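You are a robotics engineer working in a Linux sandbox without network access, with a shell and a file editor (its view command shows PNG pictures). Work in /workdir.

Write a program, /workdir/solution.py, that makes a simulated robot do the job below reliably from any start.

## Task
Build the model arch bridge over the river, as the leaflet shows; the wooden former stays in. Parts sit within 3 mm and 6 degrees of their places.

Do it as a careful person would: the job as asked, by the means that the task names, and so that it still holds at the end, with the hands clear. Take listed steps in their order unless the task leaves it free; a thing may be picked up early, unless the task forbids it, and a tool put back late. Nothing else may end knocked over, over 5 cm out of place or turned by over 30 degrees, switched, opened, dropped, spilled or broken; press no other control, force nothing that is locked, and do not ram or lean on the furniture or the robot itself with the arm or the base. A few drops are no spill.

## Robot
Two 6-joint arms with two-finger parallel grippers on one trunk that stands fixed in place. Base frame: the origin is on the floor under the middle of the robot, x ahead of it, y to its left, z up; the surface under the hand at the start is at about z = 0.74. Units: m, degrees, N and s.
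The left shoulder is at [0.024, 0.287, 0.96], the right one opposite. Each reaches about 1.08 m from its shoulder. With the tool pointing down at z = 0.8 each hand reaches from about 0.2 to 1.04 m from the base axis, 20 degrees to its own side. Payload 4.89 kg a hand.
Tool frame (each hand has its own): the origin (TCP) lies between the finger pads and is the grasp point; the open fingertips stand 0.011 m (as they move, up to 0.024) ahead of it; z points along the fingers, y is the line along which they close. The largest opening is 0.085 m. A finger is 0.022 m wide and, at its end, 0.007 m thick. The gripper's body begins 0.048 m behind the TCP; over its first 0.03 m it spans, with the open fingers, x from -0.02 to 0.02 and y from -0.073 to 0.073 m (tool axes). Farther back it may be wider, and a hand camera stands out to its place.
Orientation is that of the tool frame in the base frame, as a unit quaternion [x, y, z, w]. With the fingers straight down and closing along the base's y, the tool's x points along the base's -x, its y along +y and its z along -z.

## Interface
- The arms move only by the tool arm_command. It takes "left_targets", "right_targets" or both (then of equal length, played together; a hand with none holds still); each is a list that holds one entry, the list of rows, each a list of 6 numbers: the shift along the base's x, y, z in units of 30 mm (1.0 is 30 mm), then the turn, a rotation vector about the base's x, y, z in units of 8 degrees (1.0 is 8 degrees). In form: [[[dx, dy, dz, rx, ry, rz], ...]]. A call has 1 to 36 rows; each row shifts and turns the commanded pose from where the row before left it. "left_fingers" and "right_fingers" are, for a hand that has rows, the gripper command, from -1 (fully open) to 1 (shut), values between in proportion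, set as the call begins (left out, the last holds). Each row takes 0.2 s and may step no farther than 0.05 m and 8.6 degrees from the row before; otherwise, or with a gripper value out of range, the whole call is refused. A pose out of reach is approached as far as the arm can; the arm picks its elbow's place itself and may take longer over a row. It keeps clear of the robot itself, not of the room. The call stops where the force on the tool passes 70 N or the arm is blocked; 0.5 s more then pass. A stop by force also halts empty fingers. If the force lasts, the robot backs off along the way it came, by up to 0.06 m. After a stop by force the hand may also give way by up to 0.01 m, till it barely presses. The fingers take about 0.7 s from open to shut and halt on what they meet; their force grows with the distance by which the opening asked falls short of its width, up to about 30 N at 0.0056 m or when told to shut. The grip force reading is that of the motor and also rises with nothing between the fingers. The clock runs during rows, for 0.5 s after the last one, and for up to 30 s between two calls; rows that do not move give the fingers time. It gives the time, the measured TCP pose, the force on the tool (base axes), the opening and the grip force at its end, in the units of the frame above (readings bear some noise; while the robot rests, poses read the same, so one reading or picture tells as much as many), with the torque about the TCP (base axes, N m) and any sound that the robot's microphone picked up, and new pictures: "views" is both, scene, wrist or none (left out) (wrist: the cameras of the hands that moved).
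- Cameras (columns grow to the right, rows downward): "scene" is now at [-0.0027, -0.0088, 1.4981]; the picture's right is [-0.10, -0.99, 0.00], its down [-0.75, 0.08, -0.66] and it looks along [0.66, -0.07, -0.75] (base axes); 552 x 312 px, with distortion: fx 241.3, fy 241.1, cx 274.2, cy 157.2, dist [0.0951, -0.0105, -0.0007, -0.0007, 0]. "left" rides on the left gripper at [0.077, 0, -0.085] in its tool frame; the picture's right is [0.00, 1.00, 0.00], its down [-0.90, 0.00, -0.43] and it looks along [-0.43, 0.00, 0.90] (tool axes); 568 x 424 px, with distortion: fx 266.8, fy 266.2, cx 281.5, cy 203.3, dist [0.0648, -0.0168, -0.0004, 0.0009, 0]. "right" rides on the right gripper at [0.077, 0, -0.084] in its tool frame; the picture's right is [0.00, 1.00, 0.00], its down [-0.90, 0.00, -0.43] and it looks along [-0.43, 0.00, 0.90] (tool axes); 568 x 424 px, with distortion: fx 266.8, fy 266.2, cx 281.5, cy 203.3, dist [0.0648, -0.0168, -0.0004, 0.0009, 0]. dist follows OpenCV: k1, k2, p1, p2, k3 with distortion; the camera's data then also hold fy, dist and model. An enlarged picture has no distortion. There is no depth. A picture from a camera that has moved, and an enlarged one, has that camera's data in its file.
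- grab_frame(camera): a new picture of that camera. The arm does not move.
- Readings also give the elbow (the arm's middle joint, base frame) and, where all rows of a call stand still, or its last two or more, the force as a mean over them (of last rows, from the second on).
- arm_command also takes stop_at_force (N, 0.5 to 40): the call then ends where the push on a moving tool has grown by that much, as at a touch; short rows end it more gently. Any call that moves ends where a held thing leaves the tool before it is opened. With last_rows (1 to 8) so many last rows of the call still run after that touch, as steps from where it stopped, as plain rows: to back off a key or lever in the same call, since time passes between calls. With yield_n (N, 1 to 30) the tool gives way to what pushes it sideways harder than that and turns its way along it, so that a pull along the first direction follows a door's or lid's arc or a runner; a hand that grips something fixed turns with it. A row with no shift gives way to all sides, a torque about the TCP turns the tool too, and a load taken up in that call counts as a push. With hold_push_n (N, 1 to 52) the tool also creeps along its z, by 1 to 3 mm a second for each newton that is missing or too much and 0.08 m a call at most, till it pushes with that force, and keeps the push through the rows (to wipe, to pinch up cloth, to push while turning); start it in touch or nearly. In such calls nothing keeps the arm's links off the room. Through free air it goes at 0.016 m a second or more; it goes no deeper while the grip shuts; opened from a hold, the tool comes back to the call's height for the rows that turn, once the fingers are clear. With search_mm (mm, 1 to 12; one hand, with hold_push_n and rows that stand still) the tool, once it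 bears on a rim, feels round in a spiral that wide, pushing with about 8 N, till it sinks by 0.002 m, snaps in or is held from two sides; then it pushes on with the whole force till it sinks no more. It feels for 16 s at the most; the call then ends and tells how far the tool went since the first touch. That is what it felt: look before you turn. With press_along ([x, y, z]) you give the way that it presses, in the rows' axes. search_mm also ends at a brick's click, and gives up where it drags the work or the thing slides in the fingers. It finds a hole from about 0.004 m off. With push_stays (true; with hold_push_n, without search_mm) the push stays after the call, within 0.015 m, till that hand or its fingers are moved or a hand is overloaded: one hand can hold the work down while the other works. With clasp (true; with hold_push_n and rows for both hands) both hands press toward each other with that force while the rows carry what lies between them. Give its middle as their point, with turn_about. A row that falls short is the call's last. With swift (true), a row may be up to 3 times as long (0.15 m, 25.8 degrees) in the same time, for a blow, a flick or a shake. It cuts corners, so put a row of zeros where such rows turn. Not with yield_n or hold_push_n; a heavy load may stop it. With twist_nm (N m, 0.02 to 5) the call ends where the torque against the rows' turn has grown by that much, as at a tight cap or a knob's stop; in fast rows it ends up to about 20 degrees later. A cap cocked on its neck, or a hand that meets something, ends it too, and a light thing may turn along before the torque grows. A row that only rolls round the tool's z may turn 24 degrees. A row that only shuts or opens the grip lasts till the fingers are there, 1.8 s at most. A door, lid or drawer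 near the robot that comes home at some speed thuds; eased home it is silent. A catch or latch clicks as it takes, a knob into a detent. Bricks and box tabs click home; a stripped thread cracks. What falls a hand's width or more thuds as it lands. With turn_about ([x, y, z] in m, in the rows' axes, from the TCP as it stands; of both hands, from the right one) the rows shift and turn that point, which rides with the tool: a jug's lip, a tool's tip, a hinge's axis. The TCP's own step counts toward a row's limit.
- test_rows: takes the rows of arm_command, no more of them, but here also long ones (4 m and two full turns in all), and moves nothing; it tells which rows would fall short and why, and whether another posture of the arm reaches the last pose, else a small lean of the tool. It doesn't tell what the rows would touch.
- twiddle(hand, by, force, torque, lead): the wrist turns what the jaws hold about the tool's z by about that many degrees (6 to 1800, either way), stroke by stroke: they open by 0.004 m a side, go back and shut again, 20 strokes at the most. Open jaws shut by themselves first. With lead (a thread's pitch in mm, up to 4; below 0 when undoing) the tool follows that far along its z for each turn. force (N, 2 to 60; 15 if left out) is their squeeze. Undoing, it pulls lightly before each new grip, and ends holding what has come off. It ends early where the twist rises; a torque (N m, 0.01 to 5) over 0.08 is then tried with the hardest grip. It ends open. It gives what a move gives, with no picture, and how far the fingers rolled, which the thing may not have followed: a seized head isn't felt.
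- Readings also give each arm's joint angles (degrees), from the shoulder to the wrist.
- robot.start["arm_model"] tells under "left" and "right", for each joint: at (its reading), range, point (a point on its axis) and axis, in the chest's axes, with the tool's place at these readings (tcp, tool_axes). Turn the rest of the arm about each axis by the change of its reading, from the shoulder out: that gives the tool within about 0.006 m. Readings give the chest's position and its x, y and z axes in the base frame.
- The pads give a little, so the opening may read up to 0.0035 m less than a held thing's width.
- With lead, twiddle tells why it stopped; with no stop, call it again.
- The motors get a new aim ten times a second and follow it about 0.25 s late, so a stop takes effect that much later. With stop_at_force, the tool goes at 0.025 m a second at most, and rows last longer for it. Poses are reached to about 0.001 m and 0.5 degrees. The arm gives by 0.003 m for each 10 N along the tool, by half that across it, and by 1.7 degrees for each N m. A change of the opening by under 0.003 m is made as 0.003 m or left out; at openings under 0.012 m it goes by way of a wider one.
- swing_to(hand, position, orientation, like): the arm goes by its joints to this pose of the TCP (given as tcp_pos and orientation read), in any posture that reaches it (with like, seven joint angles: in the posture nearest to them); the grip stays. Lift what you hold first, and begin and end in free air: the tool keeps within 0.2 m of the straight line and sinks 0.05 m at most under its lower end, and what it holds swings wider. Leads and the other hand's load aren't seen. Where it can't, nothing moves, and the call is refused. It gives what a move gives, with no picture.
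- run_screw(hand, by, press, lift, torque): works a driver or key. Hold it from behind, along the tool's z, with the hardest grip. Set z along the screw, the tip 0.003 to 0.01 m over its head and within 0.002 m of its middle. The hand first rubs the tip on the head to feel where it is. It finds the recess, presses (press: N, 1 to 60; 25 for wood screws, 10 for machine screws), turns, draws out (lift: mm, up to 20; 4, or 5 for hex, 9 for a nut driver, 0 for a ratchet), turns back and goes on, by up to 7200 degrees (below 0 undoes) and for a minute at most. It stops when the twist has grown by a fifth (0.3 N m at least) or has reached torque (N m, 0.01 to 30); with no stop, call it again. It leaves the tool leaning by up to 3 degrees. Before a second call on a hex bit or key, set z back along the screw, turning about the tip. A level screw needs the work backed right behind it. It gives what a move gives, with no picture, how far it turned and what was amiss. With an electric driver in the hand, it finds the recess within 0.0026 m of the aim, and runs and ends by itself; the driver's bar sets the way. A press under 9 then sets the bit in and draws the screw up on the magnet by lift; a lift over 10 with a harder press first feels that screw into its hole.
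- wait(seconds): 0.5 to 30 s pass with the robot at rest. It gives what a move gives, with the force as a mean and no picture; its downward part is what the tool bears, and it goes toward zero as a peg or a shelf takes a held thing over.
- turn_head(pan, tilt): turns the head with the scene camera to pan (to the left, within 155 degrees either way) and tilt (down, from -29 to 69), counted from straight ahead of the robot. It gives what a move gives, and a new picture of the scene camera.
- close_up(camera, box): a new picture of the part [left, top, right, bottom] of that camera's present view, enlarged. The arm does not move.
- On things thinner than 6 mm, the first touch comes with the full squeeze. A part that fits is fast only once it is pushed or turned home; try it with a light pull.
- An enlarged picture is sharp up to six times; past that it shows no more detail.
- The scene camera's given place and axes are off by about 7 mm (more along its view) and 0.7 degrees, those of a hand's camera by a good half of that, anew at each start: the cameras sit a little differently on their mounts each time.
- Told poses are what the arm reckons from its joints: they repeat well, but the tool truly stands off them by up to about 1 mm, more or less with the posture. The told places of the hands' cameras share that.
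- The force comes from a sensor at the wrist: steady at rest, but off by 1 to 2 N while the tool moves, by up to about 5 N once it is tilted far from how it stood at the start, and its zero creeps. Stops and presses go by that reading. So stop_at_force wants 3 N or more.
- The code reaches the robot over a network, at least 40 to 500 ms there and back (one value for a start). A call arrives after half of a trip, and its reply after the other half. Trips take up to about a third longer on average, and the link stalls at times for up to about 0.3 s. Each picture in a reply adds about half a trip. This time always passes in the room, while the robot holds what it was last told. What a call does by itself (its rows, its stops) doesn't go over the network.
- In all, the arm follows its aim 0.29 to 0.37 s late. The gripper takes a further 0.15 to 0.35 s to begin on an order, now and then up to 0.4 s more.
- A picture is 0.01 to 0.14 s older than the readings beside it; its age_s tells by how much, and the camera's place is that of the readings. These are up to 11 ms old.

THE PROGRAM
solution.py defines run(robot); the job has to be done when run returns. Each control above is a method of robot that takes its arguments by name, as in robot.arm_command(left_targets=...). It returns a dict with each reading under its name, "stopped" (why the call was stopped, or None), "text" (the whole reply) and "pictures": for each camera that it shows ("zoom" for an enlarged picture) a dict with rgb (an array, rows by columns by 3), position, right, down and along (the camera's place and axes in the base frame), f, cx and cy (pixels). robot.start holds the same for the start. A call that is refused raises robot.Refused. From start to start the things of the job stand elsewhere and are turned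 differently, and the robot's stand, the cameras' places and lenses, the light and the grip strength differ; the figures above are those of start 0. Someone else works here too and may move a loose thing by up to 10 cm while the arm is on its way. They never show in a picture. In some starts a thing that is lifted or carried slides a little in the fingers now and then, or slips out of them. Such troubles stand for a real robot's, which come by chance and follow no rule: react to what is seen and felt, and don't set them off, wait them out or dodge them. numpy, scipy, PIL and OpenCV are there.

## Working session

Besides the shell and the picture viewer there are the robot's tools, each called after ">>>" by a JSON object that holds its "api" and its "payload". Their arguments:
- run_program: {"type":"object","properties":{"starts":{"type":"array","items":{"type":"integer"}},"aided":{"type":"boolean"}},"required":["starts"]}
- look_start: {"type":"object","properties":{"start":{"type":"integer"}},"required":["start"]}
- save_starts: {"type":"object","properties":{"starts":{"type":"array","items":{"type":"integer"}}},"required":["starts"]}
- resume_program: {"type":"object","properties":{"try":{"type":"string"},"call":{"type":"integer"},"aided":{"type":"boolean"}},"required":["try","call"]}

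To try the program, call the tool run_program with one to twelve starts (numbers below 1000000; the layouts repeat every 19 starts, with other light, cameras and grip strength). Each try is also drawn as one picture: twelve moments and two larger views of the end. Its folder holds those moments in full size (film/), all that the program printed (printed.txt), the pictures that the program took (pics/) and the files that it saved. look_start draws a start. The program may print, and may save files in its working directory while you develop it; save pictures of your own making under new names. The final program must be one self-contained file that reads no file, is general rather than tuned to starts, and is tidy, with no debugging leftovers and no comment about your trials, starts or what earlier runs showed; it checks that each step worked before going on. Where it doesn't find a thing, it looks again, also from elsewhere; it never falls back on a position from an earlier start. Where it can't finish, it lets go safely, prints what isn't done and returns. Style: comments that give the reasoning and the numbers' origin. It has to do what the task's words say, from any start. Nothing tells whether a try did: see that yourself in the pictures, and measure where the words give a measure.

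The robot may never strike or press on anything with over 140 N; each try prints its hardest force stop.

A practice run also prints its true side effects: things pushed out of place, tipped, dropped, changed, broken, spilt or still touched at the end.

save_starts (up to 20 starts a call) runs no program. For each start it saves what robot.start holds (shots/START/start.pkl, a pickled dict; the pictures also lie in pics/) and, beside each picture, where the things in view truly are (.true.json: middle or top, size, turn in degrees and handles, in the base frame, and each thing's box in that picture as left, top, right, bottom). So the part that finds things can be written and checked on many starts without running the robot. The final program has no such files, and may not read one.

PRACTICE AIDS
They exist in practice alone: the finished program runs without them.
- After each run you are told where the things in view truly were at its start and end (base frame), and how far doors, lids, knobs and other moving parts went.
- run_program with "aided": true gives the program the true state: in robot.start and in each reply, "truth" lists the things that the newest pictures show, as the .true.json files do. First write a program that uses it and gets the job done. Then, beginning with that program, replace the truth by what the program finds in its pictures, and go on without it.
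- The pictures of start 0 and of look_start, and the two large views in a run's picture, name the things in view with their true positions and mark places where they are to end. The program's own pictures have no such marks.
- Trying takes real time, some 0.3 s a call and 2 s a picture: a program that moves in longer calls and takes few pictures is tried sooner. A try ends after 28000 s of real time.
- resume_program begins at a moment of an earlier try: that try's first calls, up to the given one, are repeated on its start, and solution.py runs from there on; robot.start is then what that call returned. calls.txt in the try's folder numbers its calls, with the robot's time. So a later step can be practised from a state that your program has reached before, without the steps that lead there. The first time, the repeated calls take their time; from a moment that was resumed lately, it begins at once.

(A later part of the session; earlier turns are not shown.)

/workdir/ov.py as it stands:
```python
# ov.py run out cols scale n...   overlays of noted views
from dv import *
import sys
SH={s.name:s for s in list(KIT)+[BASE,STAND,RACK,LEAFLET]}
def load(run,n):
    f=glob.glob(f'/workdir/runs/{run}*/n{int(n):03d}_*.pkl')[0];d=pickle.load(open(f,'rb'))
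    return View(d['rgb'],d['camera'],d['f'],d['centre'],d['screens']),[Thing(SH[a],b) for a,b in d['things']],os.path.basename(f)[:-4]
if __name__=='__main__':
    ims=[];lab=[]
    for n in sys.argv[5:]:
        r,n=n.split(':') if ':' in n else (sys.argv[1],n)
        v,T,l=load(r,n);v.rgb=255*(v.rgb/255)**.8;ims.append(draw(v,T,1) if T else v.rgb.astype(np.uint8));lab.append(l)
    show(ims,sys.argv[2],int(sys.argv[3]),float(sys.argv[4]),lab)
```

>>> {"api": "run_program", "payload": {"starts": [49,51,54,57,58,59,60,61], "aided": true}}

```text
start 49: the program ran to its end; ended at 1850 s after 651 calls; force stops 0; side effects: none; picture: runs/025_start49/film.png
truly, at the start (base frame, m): brick abutment middle [0.619, 0.188, 0.765], turned 156.0 degrees; curved brick spandrel middle [0.706, 0.177, 0.763], turned 83.0 degrees; brick abutment middle [0.677, -0.243, 0.765], turned -97.0 degrees; curved brick spandrel middle [0.448, -0.021, 0.763], turned -29.0 degrees; wooden arch former middle [0.801, 0.175, 0.77], turned -80.0 degrees; brick arch segment middle [0.585, 0.053, 0.749], turned 83.0 degrees; brick arch segment middle [0.53, -0.289, 0.749], turned 117.0 degrees; brick arch segment middle [0.524, 0.12, 0.749], turned 54.0 degrees; brick arch segment middle [0.604, -0.203, 0.749], turned 35.0 degrees; keystone middle [0.533, -0.084, 0.749], turned 1.0 degrees; road deck middle [0.83, -0.01, 0.746], turned -85.0 degrees; parapet wall middle [0.778, 0.268, 0.751], turned 10.0 degrees; parapet wall middle [0.756, -0.326, 0.751], turned 166.0 degrees; model poplar tree middle [0.593, -0.102, 0.791], turned 108.0 degrees; model poplar tree middle [0.719, -0.157, 0.791], turned -154.0 degrees; plastered partition middle [0.611, -0.433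, 0.79], turned -90.0 degrees
truly, at the end (base frame, m): brick abutment middle [0.706, -0.11, 0.773], turned -90.0 degrees; curved brick spandrel middle [0.705, 0.038, 0.815], turned 90.0 degrees; brick abutment middle [0.705, 0.05, 0.773], turned 90.0 degrees; curved brick spandrel middle [0.706, -0.098, 0.815], turned -90.0 degrees; wooden arch former middle [0.705, -0.03, 0.78], turned 90.0 degrees; brick arch segment middle [0.705, 0.018, 0.797], turned -90.0 degrees; brick arch segment middle [0.706, -0.003, 0.813], turned -90.0 degrees; brick arch segment middle [0.707, -0.057, 0.813], turned -90.0 degrees; brick arch segment middle [0.705, -0.079, 0.797], turned -90.0 degrees; keystone middle [0.705, -0.03, 0.819], turned -90.0 degrees; road deck middle [0.706, -0.03, 0.834], turned -90.0 degrees; parapet wall middle [0.726, -0.03, 0.846], turned 90.0 degrees; parapet wall middle [0.686, -0.03, 0.846], turned -90.0 degrees; model poplar tree middle [0.76, -0.121, 0.795], turned -73.0 degrees; model poplar tree middle [0.759, 0.062, 0.795], turned 44.0 degrees; door panel middle [0.611, -0.523, 0.775], turned -90.0 degrees

start 51: the program ran to its end; ended at 722 s after 253 calls; force stops 0; side effects: none; picture: runs/025_start51/film.png
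truly, at the start (base frame, m): brick abutment middle [0.628, 0.183, 0.765], turned -2.0 degrees; curved brick spandrel middle [0.783, 0.098, 0.763], turned 7.0 degrees; brick abutment middle [0.604, -0.248, 0.765], turned -152.0 degrees; curved brick spandrel middle [0.786, -0.3, 0.763], turned 167.0 degrees; wooden arch former middle [0.575, 0.046, 0.77], turned 82.0 degrees; brick arch segment middle [0.685, 0.053, 0.749], turned -64.0 degrees; brick arch segment middle [0.558, -0.118, 0.749], turned -80.0 degrees; brick arch segment middle [0.629, -0.17, 0.749], turned -69.0 degrees; brick arch segment middle [0.663, -0.085, 0.749], turned -40.0 degrees; keystone middle [0.913, 0.137, 0.749], turned -166.0 degrees; road deck middle [0.933, -0.029, 0.746], turned 104.0 degrees; parapet wall middle [0.892, 0.205, 0.751], turned 12.0 degrees; parapet wall middle [0.791, -0.387, 0.751], turned 175.0 degrees; model poplar tree middle [0.687, -0.335, 0.791], turned -42.0 degrees; model poplar tree middle [0.913, -0.206, 0.791], turned -123.0 degrees; plastered partition middle [0.711, -0.483, 0.79], turned -90.0 degrees
truly, at the end (base frame, m): brick abutment middle [0.806, 0.0, 0.773], turned 90.0 degrees; curved brick spandrel middle [0.783, 0.098, 0.763], turned 7.0 degrees; brick abutment middle [0.806, -0.16, 0.773], turned -90.0 degrees; curved brick spandrel middle [0.786, -0.3, 0.763], turned 167.0 degrees; wooden arch former middle [0.806, -0.08, 0.78], turned -90.0 degrees; brick arch segment middle [0.707, -0.021, 0.749], turned -144.0 degrees; brick arch segment middle [0.806, -0.031, 0.797], turned -90.0 degrees; brick arch segment middle [0.806, -0.107, 0.813], turned 90.0 degrees; brick arch segment middle [0.807, -0.128, 0.797], turned -90.0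 degrees; keystone middle [0.913, 0.137, 0.749], turned -166.0 degrees; road deck middle [0.933, -0.029, 0.746], turned 104.0 degrees; parapet wall middle [0.892, 0.205, 0.751], turned 12.0 degrees; parapet wall middle [0.791, -0.387, 0.751], turned 175.0 degrees; model poplar tree middle [0.687, -0.335, 0.791], turned -42.0 degrees; model poplar tree middle [0.913, -0.206, 0.791], turned -123.0 degrees; door panel middle [0.711, -0.573, 0.775], turned -90.0 degrees
Not done: 2 x arch segment.
Not done: 1 x keystone.
Not done: 2 x spandrel.
Not done: 1 x deck.
Not done: 2 x parapet.
Not done: 2 x tree.

start 54: the program ran to its end; ended at 1098 s after 383 calls; force stops 0; side effects: none; picture: runs/025_start54/film.png
truly, at the start (base frame, m): brick abutment middle [0.469, 0.076, 0.765], turned 25.0 degrees; curved brick spandrel middle [0.585, 0.107, 0.763], turned 149.0 degrees; brick abutment middle [0.522, -0.244, 0.765], turned 172.0 degrees; curved brick spandrel middle [0.71, -0.239, 0.763], turned 91.0 degrees; wooden arch former middle [0.758, 0.171, 0.77], turned -56.0 degrees; brick arch segment middle [0.511, -0.115, 0.749], turned 134.0 degrees; brick arch segment middle [0.591, -0.291, 0.749], turned -15.0 degrees; brick arch segment middle [0.59, 0.001, 0.749], turned 8.0 degrees; brick arch segment middle [0.903, -0.271, 0.749], turned 52.0 degrees; keystone middle [0.592, -0.101, 0.749], turned 160.0 degrees; road deck middle [0.841, -0.02, 0.746], turned -86.0 degrees; parapet wall middle [0.705, 0.264, 0.751], turned -12.0 degrees; parapet wall middle [0.731, -0.324, 0.751], turned 0.0 degrees; model poplar tree middle [0.726, -0.362, 0.791], turned -38.0 degrees; model poplar tree middle [0.614, -0.191, 0.791], turned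 -147.0 degrees; plastered partition middle [0.611, -0.433, 0.79], turned -90.0 degrees
truly, at the end (base frame, m): brick abutment middle [0.706, -0.11, 0.773], turned -90.0 degrees; curved brick spandrel middle [0.706, -0.098, 0.815], turned -90.0 degrees; brick abutment middle [0.706, 0.05, 0.773], turned 90.0 degrees; curved brick spandrel middle [0.706, 0.038, 0.815], turned 90.0 degrees; wooden arch former middle [0.706, -0.03, 0.78], turned 90.0 degrees; brick arch segment middle [0.705, -0.057, 0.813], turned 90.0 degrees; brick arch segment middle [0.705, -0.078, 0.797], turned -90.0 degrees; brick arch segment middle [0.706, 0.018, 0.797], turned 90.0 degrees; brick arch segment middle [0.706, -0.003, 0.813], turned 90.0 degrees; keystone middle [0.706, -0.03, 0.819], turned 90.0 degrees; road deck middle [0.706, -0.03, 0.834], turned -90.0 degrees; parapet wall middle [0.687, -0.03, 0.846], turned 90.0 degrees; parapet wall middle [0.726, -0.03, 0.846], turned 90.0 degrees; model poplar tree middle [0.759, -0.122, 0.795], turned -89.0 degrees; door panel middle [0.611, -0.523, 0.775], turned -90.0 degrees; plastered partition middle [0.611, -0.433, 0.79], turned -90.0 degrees

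start 57: the program ran to its end; ended at 1372 s after 425 calls; force stops 0; side effects: none; picture: runs/025_start57/film.png
truly, at the start (base frame, m): brick abutment middle [0.473, 0.123, 0.765], turned 152.0 degrees; curved brick spandrel middle [0.68, 0.181, 0.763], turned 87.0 degrees; brick abutment middle [0.565, -0.105, 0.765], turned -105.0 degrees; curved brick spandrel middle [0.678, -0.23, 0.763], turned 115.0 degrees; wooden arch former middle [0.78, 0.18, 0.77], turned -20.0 degrees; brick arch segment middle [0.594, 0.007, 0.749], turned 33.0 degrees; brick arch segment middle [0.601, -0.184, 0.749], turned 153.0 degrees; brick arch segment middle [0.511, -0.005, 0.749], turned -88.0 degrees; brick arch segment middle [0.592, 0.194, 0.749], turned 162.0 degrees; keystone middle [0.617, 0.092, 0.749], turned -24.0 degrees; road deck middle [0.83, -0.026, 0.746], turned -93.0 degrees; parapet wall middle [0.744, 0.27, 0.751], turned -6.0 degrees; parapet wall middle [0.789, -0.354, 0.751], turned -11.0 degrees; model poplar tree middle [0.89, -0.173, 0.791], turned 177.0 degrees; model poplar tree middle [0.571, -0.252, 0.791], turned 131.0 degrees; plastered partition middle [0.611, -0.433, 0.79], turned -90.0 degrees
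truly, at the end (base frame, m): brick abutment middle [0.705, 0.05, 0.773], turned 90.0 degrees; curved brick spandrel middle [0.705, 0.038, 0.815], turned 90.0 degrees; brick abutment middle [0.706, -0.11, 0.773], turned -90.0 degrees; curved brick spandrel middle [0.705, -0.097, 0.815], turned -90.0 degrees; wooden arch former middle [0.706, -0.03, 0.78], turned 90.0 degrees; brick arch segment middle [0.704, 0.018, 0.797], turned 90.0 degrees; brick arch segment middle [0.705, -0.003, 0.813], turned -90.0 degrees; brick arch segment middle [0.705, -0.056, 0.813], turned 90.0 degrees; brick arch segment middle [0.705, -0.078, 0.797], turned -90.0 degrees; keystone middle [0.706, -0.029, 0.819], turned -90.0 degrees; road deck middle [0.705, -0.03, 0.834], turned -90.0 degrees; parapet wall middle [0.725, -0.03, 0.846], turned -91.0 degrees; parapet wall middle [0.686, -0.03, 0.846], turned -90.0 degrees; model poplar tree middle [0.759, -0.122, 0.795], turned 6.0 degrees; model poplar tree middle [0.76, 0.062, 0.795], turned -28.0 degrees; door panel middle [0.611, -0.523, 0.775], turned -90.0 degrees

start 58: the program ran to its end; ended at 1765 s after 587 calls; force stops 0; side effects: none; picture: runs/025_start58/film.png
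truly, at the start (base frame, m): brick abutment middle [0.61, 0.156, 0.765], turned 146.0 degrees; curved brick spandrel middle [0.767, 0.154, 0.763], turned 5.0 degrees; brick abutment middle [0.441, -0.334, 0.765], turned 38.0 degrees; curved brick spandrel middle [0.673, -0.265, 0.763], turned 105.0 degrees; wooden arch former middle [0.74, 0.221, 0.77], turned 6.0 degrees; brick arch segment middle [0.448, -0.159, 0.749], turned 133.0 degrees; brick arch segment middle [0.542, -0.059, 0.749], turned 10.0 degrees; brick arch segment middle [0.529, 0.122, 0.749], turned 105.0 degrees; brick arch segment middle [0.479, -0.01, 0.749], turned 98.0 degrees; keystone middle [0.549, -0.177, 0.749], turned 37.0 degrees; road deck middle [0.784, -0.018, 0.746], turned -86.0 degrees; parapet wall middle [0.683, 0.267, 0.751], turned 3.0 degrees; parapet wall middle [0.778, -0.363, 0.751], turned 179.0 degrees; model poplar tree middle [0.592, -0.243, 0.791], turned 99.0 degrees; model poplar tree middle [0.797, -0.218, 0.791], turned -81.0 degrees; plastered partition middle [0.561, -0.433, 0.79], turned -90.0 degrees
truly, at the end (base frame, m): brick abutment middle [0.656, 0.05, 0.773], turned 90.0 degrees; curved brick spandrel middle [0.656, 0.038, 0.815], turned 90.0 degrees; brick abutment middle [0.656, -0.11, 0.773], turned -90.0 degrees; curved brick spandrel middle [0.656, -0.098, 0.815], turned -90.0 degrees; wooden arch former middle [0.655, -0.03, 0.78], turned 90.0 degrees; brick arch segment middle [0.655, -0.078, 0.797], turned 90.0 degrees; brick arch segment middle [0.656, -0.003, 0.813], turned 90.0 degrees; brick arch segment middle [0.656, 0.018, 0.797], turned -90.0 degrees; brick arch segment middle [0.655, -0.057, 0.813], turned 90.0 degrees;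 keystone middle [0.656, -0.03, 0.819], turned -90.0 degrees; road deck middle [0.656, -0.03, 0.834], turned -90.0 degrees; parapet wall middle [0.635, -0.03, 0.846], turned 90.0 degrees; parapet wall middle [0.676, -0.03, 0.846], turned -90.0 degrees; model poplar tree middle [0.709, -0.122, 0.795], turned 59.0 degrees; door panel middle [0.561, -0.523, 0.775], turned -90.0 degrees; plastered partition middle [0.561, -0.433, 0.79], turned -90.0 degrees

start 59: the program ran to its end; ended at 1455 s after 519 calls; force stops 0; side effects: none; picture: runs/025_start59/film.png
truly, at the start (base frame, m): brick abutment middle [0.528, 0.152, 0.765], turned -94.0 degrees; curved brick spandrel middle [0.737, 0.322, 0.763], turned 107.0 degrees; brick abutment middle [0.635, -0.05, 0.765], turned 92.0 degrees; curved brick spandrel middle [0.711, -0.091, 0.763], turned -84.0 degrees; wooden arch former middle [0.84, 0.353, 0.77], turned -179.0 degrees; brick arch segment middle [0.552, 0.387, 0.749], turned 31.0 degrees; brick arch segment middle [0.63, 0.293, 0.749], turned -175.0 degrees; brick arch segment middle [0.607, 0.068, 0.749], turned 101.0 degrees; brick arch segment middle [0.557, -0.022, 0.749], turned -153.0 degrees; keystone middle [0.505, 0.277, 0.749], turned 94.0 degrees; road deck middle [0.843, 0.178, 0.746], turned 98.0 degrees; parapet wall middle [0.812, 0.409, 0.751], turned -10.0 degrees; parapet wall middle [0.767, -0.186, 0.751], turned -4.0 degrees; model poplar tree middle [0.497, -0.088, 0.791], turned -9.0 degrees; model poplar tree middle [0.585, 0.162, 0.791], turned 10.0 degrees; plastered partition middle [0.611, -0.283, 0.79], turned -90.0 degrees
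truly, at the end (base frame, m): brick abutment middle [0.706, 0.2, 0.773], turned 90.0 degrees; curved brick spandrel middle [0.706, 0.051, 0.815], turned -90.0 degrees; brick abutment middle [0.706, 0.04, 0.773], turned -90.0 degrees; curved brick spandrel middle [0.706, 0.188, 0.815], turned 90.0 degrees; wooden arch former middle [0.706, 0.119, 0.78], turned 90.0 degrees; brick arch segment middle [0.707, 0.071, 0.797], turned 90.0 degrees; brick arch segment middle [0.706, 0.093, 0.813], turned 90.0 degrees; brick arch segment middle [0.707, 0.146, 0.813], turned -90.0 degrees; brick arch segment middle [0.706, 0.168, 0.797], turned 90.0 degrees; keystone middle [0.706, 0.119, 0.819], turned 90.0 degrees; road deck middle [0.705, 0.119, 0.834], turned 90.0 degrees; parapet wall middle [0.725, 0.119, 0.846], turned -90.0 degrees; parapet wall middle [0.685, 0.119, 0.846], turned -90.0 degrees; model poplar tree middle [0.76, 0.028, 0.795], turned -23.0 degrees; door panel middle [0.611, -0.373, 0.775], turned -90.0 degrees; goods shed base middle [0.695, -0.55, 0.75], turned -90.0 degrees

start 60: the program ran to its end; ended at 1332 s after 478 calls; force stops 0; side effects: none; picture: runs/025_start60/film.png
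truly, at the start (base frame, m): brick abutment middle [0.495, 0.154, 0.765], turned -21.0 degrees; curved brick spandrel middle [0.653, 0.236, 0.763], turned 15.0 degrees; brick abutment middle [0.542, -0.09, 0.765], turned 42.0 degrees; curved brick spandrel middle [0.67, -0.191, 0.763], turned -72.0 degrees; wooden arch former middle [0.822, 0.306, 0.77], turned -91.0 degrees; brick arch segment middle [0.597, 0.128, 0.749], turned 107.0 degrees; brick arch segment middle [0.521, 0.039, 0.749], turned 153.0 degrees; brick arch segment middle [0.825, 0.209, 0.749], turned -60.0 degrees; brick arch segment middle [0.572, -0.19, 0.749], turned 52.0 degrees; keystone middle [0.622, -0.033, 0.749], turned -44.0 degrees; road deck middle [0.844, -0.003, 0.746], turned -83.0 degrees; parapet wall middle [0.582, 0.314, 0.751], turned 7.0 degrees; parapet wall middle [0.49, -0.264, 0.751], turned 11.0 degrees; model poplar tree middle [0.854, -0.218, 0.791], turned 134.0 degrees; model poplar tree middle [0.852, -0.297, 0.791], turned 47.0 degrees; plastered partition middle [0.611, -0.383, 0.79], turned -90.0 degrees
truly, at the end (base frame, m): brick abutment middle [0.706, 0.1, 0.773], turned 90.0 degrees; curved brick spandrel middle [0.706, -0.048, 0.815], turned -90.0 degrees; brick abutment middle [0.706, -0.06, 0.773], turned -90.0 degrees; curved brick spandrel middle [0.706, 0.088, 0.815], turned 90.0 degrees; wooden arch former middle [0.706, 0.02, 0.78], turned -90.0 degrees; brick arch segment middle [0.706, -0.028, 0.797], turned 90.0 degrees; brick arch segment middle [0.706, 0.068, 0.797], turned -90.0 degrees; brick arch segment middle [0.706, 0.047, 0.813], turned 90.0 degrees; brick arch segment middle [0.706, -0.007, 0.813], turned 90.0 degrees; keystone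 middle [0.707, 0.02, 0.819], turned -90.0 degrees; road deck middle [0.706, 0.02, 0.834], turned 90.0 degrees; parapet wall middle [0.686, 0.019, 0.846], turned 90.0 degrees; parapet wall middle [0.726, 0.02, 0.846], turned -90.0 degrees; model poplar tree middle [0.759, 0.112, 0.795], turned -1.0 degrees; model poplar tree middle [0.76, -0.072, 0.795], turned 3.0 degrees; door panel middle [0.611, -0.473, 0.775], turned -90.0 degrees

start 61: the program ran to its end; ended at 1534 s after 533 calls; force stops 0; side effects: none; picture: runs/025_start61/film.png
truly, at the start (base frame, m): brick abutment middle [0.701, 0.208, 0.765], turned 96.0 degrees; curved brick spandrel middle [0.784, 0.176, 0.763], turned 107.0 degrees; brick abutment middle [0.686, -0.23, 0.765], turned 24.0 degrees; curved brick spandrel middle [0.796, -0.223, 0.763], turned 15.0 degrees; wooden arch former middle [0.612, -0.026, 0.77], turned -172.0 degrees; brick arch segment middle [0.863, 0.132, 0.749], turned -9.0 degrees; brick arch segment middle [0.736, -0.364, 0.749], turned -98.0 degrees; brick arch segment middle [0.57, 0.145, 0.749], turned -131.0 degrees; brick arch segment middle [0.601, -0.274, 0.749], turned 49.0 degrees; keystone middle [0.634, 0.042, 0.749], turned -56.0 degrees; road deck middle [0.941, 0.101, 0.746], turned -88.0 degrees; parapet wall middle [0.866, 0.266, 0.751], turned 11.0 degrees; parapet wall middle [0.88, -0.329, 0.751], turned 0.0 degrees; model poplar tree middle [0.62, -0.097, 0.791], turned -5.0 degrees; model poplar tree middle [0.932, -0.159, 0.791], turned 171.0 degrees; plastered partition middle [0.711, -0.433, 0.79], turned -90.0 degrees
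truly, at the end (base frame, m): brick abutment middle [0.806, 0.05, 0.773], turned 90.0 degrees; curved brick spandrel middle [0.806, 0.039, 0.815], turned 90.0 degrees; brick abutment middle [0.806, -0.11, 0.773], turned -90.0 degrees; curved brick spandrel middle [0.806, -0.098, 0.815], turned -90.0 degrees; wooden arch former middle [0.806, -0.03, 0.78], turned 90.0 degrees; brick arch segment middle [0.807, -0.003, 0.813], turned 90.0 degrees; brick arch segment middle [0.806, -0.057, 0.813], turned -90.0 degrees; brick arch segment middle [0.805, 0.018, 0.797], turned -90.0 degrees; brick arch segment middle [0.806, -0.079, 0.797], turned 90.0 degrees; keystone middle [0.806, -0.03, 0.819], turned -91.0 degrees; road deck middle [0.805, -0.03, 0.834], turned -90.0 degrees; parapet wall middle [0.785, -0.03, 0.846], turned 90.0 degrees; parapet wall middle [0.825, -0.029, 0.846], turned -90.0 degrees; model poplar tree middle [0.859, 0.062, 0.795], turned -52.0 degrees; door panel middle [0.711, -0.523, 0.775], turned -90.0 degrees
```

```bash
cd /workdir; python3 tr.py 025 | awk '{m=0;for(i=2;i<=NF;i++){v=substr($i,3)+0;if(v>m)m=v};print $1,m}' | tr '\n' ' '; grep -h "\] end" runs/025*/log.txt | awk '{print $NF}' | tr '\n' ' '; W=190 ./lg.sh 025_start51; tail -12 runs/025_start51/log.txt | cut -c1-200
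```

```text
025_start49 1.4 025_start51 99 025_start54 1.4 025_start57 1.6 025_start58 1 025_start59 1.4 025_start60 1.4 025_start61 1.5 267 274 275 264 595 285 312 400 == 025_start51
67/266 placed #18 0.73 1.13 [0.32 -0.1 -0.59] [-0.57 0.4 -0.1 ]
77/301 seat [-0.32 -0.35 6.13 0.46 0.08 0.4 ] [-1. -1.1 1.6]
91/332 TROUBLE the former lies a little elsewhere
101/362 seat [0.7 0.03 4.3 0.07 -0.4 0.1 ] [-0.2 1.5 0.7]
106/376 seat [0.21 -0.87 3.51 0.21 0.32 0.4 ] [0.4 -0.9 0.7]
111/393 seat [0.09 -0.05 5.08 0.02 -0.03 0.02] [0.3 -0.4 1.2]
116/408 seat [0.01 -0.65 3.56 -0.15 0.03 0.05] [-0.5 -0.6 1.3]
121/426 seat [0.57 -1.42 5.14 -0.07 0.02 -0.05] [0.5 -1.1 0.9]
127/445 seat [-1.03 0.62 3.52 0.13 0.1 0.2 ] [-2.3 1. 1.3]
128/446 TROUBLE the former doesn't go home
128/447 move former right [806 -81 802] 0 3.52 to [525 119 740] False [-0.02 -0.01 -1. ] 31 45
131/465 over #41 [-0.12 -0.35 1.01 0.42 0.37 0.5 ] 0.62
133/478 seat [0.21 -0.02 0.45 0.06 0.29 -0.12] [-0.6 -1.5 -0.2]
152/513 recheck arch segment False 0.73 1.82 0.55 5.17 4.94 False
152/513 recheck arch segment False 0.81 3.00 0.81 5.63 2.00 False
152/514 recheck parapet False 0.61 0.94 0.62 10 7.02 False
152/515 recheck keystone False 0.76 2.94 0.68 6.49 6.06 False
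152/515 recheck tree False 0.76 0.89 0.91 4.39 4.39 False
152/518 recheck parapet False 0.67 0.93 0.83 4.74 0.83 False
162/559 seat [-0.25 -0.4 3.41 0.22 0.21 -0.04] [0.2 0.5 0.6]
167/574 seat [-0.47 -0.34 3.38 -0.08 0.06 0.08] [-1.6 -0.6 0.9]
172/589 seat [0.73 0.61 4.73 0.01 0.02 0.15] [0.6 -0.3 1.8]
189/631 stopped right stopped in row 24 (right hand): the held thing left the tool; the comm [-0.8 -0.1 -0.6] [751 14 854] 13
189/631 TROUBLE the arch segment is no longer in the fingers
204/668 recheck arch segment False 0.81 3.00 0.66 7.90 7.50 False
204/679 missing #62 arch segm 0.82 [707 -21 750]; [0]
246/810 over #74 [-13 0.24 -1.36 0.04 -28 -0.13] 0.69
246/810 TROUBLE the arch segment can't be seated as it sits in the fingers
246/811 TROUBLE no place to put the arch segment down
246/812 TROUBLE no place to put the arch segment down
246/813 TROUBLE no place to put the arch segment down
246/813 TROUBLE no place to put the arch segment down
246/814 TROUBLE no place to put the arch segment down
246/815 TROUBLE no place to put the arch segment down
246/816 TROUBLE no place to put the arch segment down
246/817 TROUBLE no place to put the arch segment down
246/818 TROUBLE no place to put the arch segment down
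246/819 TROUBLE no place to put the arch segment down
246/820 TROUBLE no place to put the arch segment down
253/841 end 5 274
[246 695s 812r] TROUBLE no place to put the arch segment down
[246 695s 813r] TROUBLE no place to put the arch segment down
[246 695s 813r] TROUBLE no place to put the arch segment down
[246 695s 814r] TROUBLE no place to put the arch segment down
[246 695s 815r] TROUBLE no place to put the arch segment down
[246 695s 816r] TROUBLE no place to put the arch segment down
[246 695s 817r] TROUBLE no place to put the arch segment down
[246 695s 818r] TROUBLE no place to put the arch segment down
[246 695s 819r] TROUBLE no place to put the arch segment down
[246 695s 820r] TROUBLE no place to put the arch segment down
[247 706s 830r] stopped right stopped in row 10 (right hand): the force on the tool changed by as mu [-1.4  0.5  0.7] [ 806.19 -112.19  829.84] 43.30
[253 722s 841r] end 5 274
```

```bash
cd /workdir && grep "\] \(mounts\|calibrate\|guides\|over \|shut\|placed \|confirm\)" runs/025_start51/log.txt | sed 's/  */ /g; s/^\[\([0-9]*\) [0-9]*s [0-9]*r\]/\1/' | cut -c1-170 | awk 'NR<=34 || NR>74' | grep -v calibrate; grep calibrate runs/025_start51/log.txt | awk '{print $NF}' | tr '\n' ' '; python3 ov.py 025_start51 v/o.png 2 0.9 16 17 74 75
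```

```text
34 mounts [ 3.73 -0.38 -0.08 0.08 -0.26 0.41 0.36 0.69 -6.75 0.35 0.07 -0.27 -0.93 0.67 0.97 3.53 -0.29 -0.51 -1.04] 0.98 [817.41 -80.2 747.72] 89.97
53 confirm #15 0.86 0.96 [0.72 0.22 0.25]
56 shut 43.30 43.60 [ 0. 1.2 -0.5] [0.53 0.6 0.08 0.22 0.06 0.06]
59 guides [ 0.35 0.43 0.59 -0. -0.74 -0.15 1.84] 0.81
59 over #16 [-0.63 0.22 -0.07 -0.13 -0.95 -0.09] 0.84
67 guides [ 0.21 0.34 0.26 0.05 -0.44 -0.15 1.15] 0.81
67 placed #18 0.73 1.13 [ 0.32 -0.1 -0.59] [-0.57 0.4 -0.1 ]
69 confirm #20 0.88 0.96 [ 0.43 -0.28 0.15]
72 shut 43.30 43.60 [-0.8 1.1 -0.1] [-0.25 0.45 0.38 -0.23 -0.23 -0.26]
75 guides [ 0.26 -0.43 0.37 0.04 -0.8 -0.22 1.01] 0.88
75 over #21 [ 1.69 1.03 -1.03 -0.49 0.91 0.09] 0.78
80 guides [ 0.36 -0.49 0.34 0.02 -0.83 -0.22 1. ] 0.88
80 over #23 [-1. -0.39 0.38 0.03 -0.69 -0.28] 0.82
88 guides [ 0.14 -0.07 0.29 -0.02 -0.75 0.04 0.65] 0.86
88 placed #25 0.88 0.82 [ 0.31 -0.24 -0.13] [-0.01 -0.71 -0.14]
91 confirm #27 0.92 0.96 [ 3.22 7.17 -2.13]
93 confirm #28 0.89 0.98 [-0.4 0.69 -0.06]
96 shut 31.90 32 [ 0.3 0. -0.4] [ 0.18 -0.45 -0.55 -0.08 0.09 -0.05]
99 guides [ 0.25 0.01 0.33 -0.01 -1.69 -0.33 4.13] 0.83
99 over #29 [ 0.38 0.95 3.88 -0.49 -1.29 -0.55] 0.88
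104 guides [ 0.37 0.39 0.21 -0. -1.65 -0.3 3.29] 0.86
104 over #31 [-0.03 -0.07 0.02 -0.14 -0.06 -0.15] 0.89
109 guides [ 0.09 -0.04 0.45 0.01 -1.63 -0.29 3.23] 0.84
109 over #33 [ 0.03 0.72 -0.31 -0.22 -0.54 -0.44] 0.86
0.97 0.98 0.97 0.96 0.98 0.98 0.99 0.98 0.97 0.94 
```

View /workdir/v/o.png

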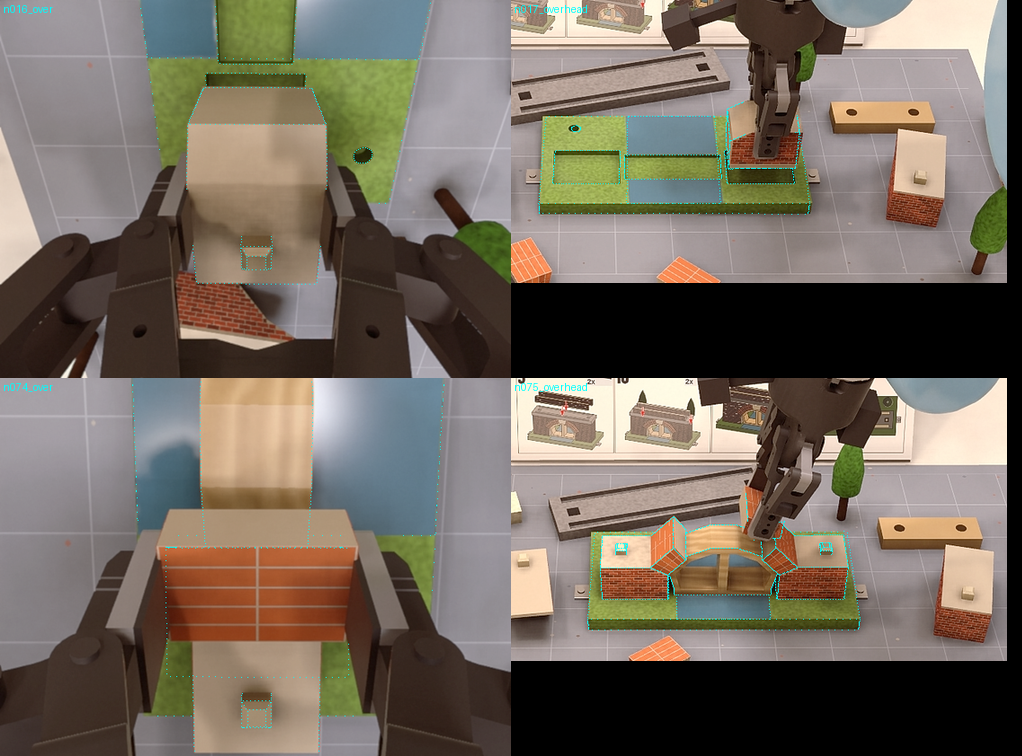

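```bash
cd /workdir && wc -l src/*.py && cat build.sh
```

```text
   399 src/p1_shapes.py
   191 src/p2_vision.py
   346 src/p3_search.py
   454 src/p4_plan.py
   180 src/p5_robot.py
   679 src/p6_job.py
    63 src/z_dev.py
  2312 total
#!/bin/bash
# build.sh [final | 'dict(all=.3,...)' fault injection]
cd /workdir
if [ "$1" = final ]; then cat src/p*.py | grep -v '#dev$' > solution.py; else cat src/p*.py src/z_dev.py | sed "s/INJECT_CONFIG/${1:-dict()}/" > solution.py; fi
python3 -m py_compile solution.py && wc -l solution.py && python3 -m pyflakes solution.py 2>/dev/null | head
```

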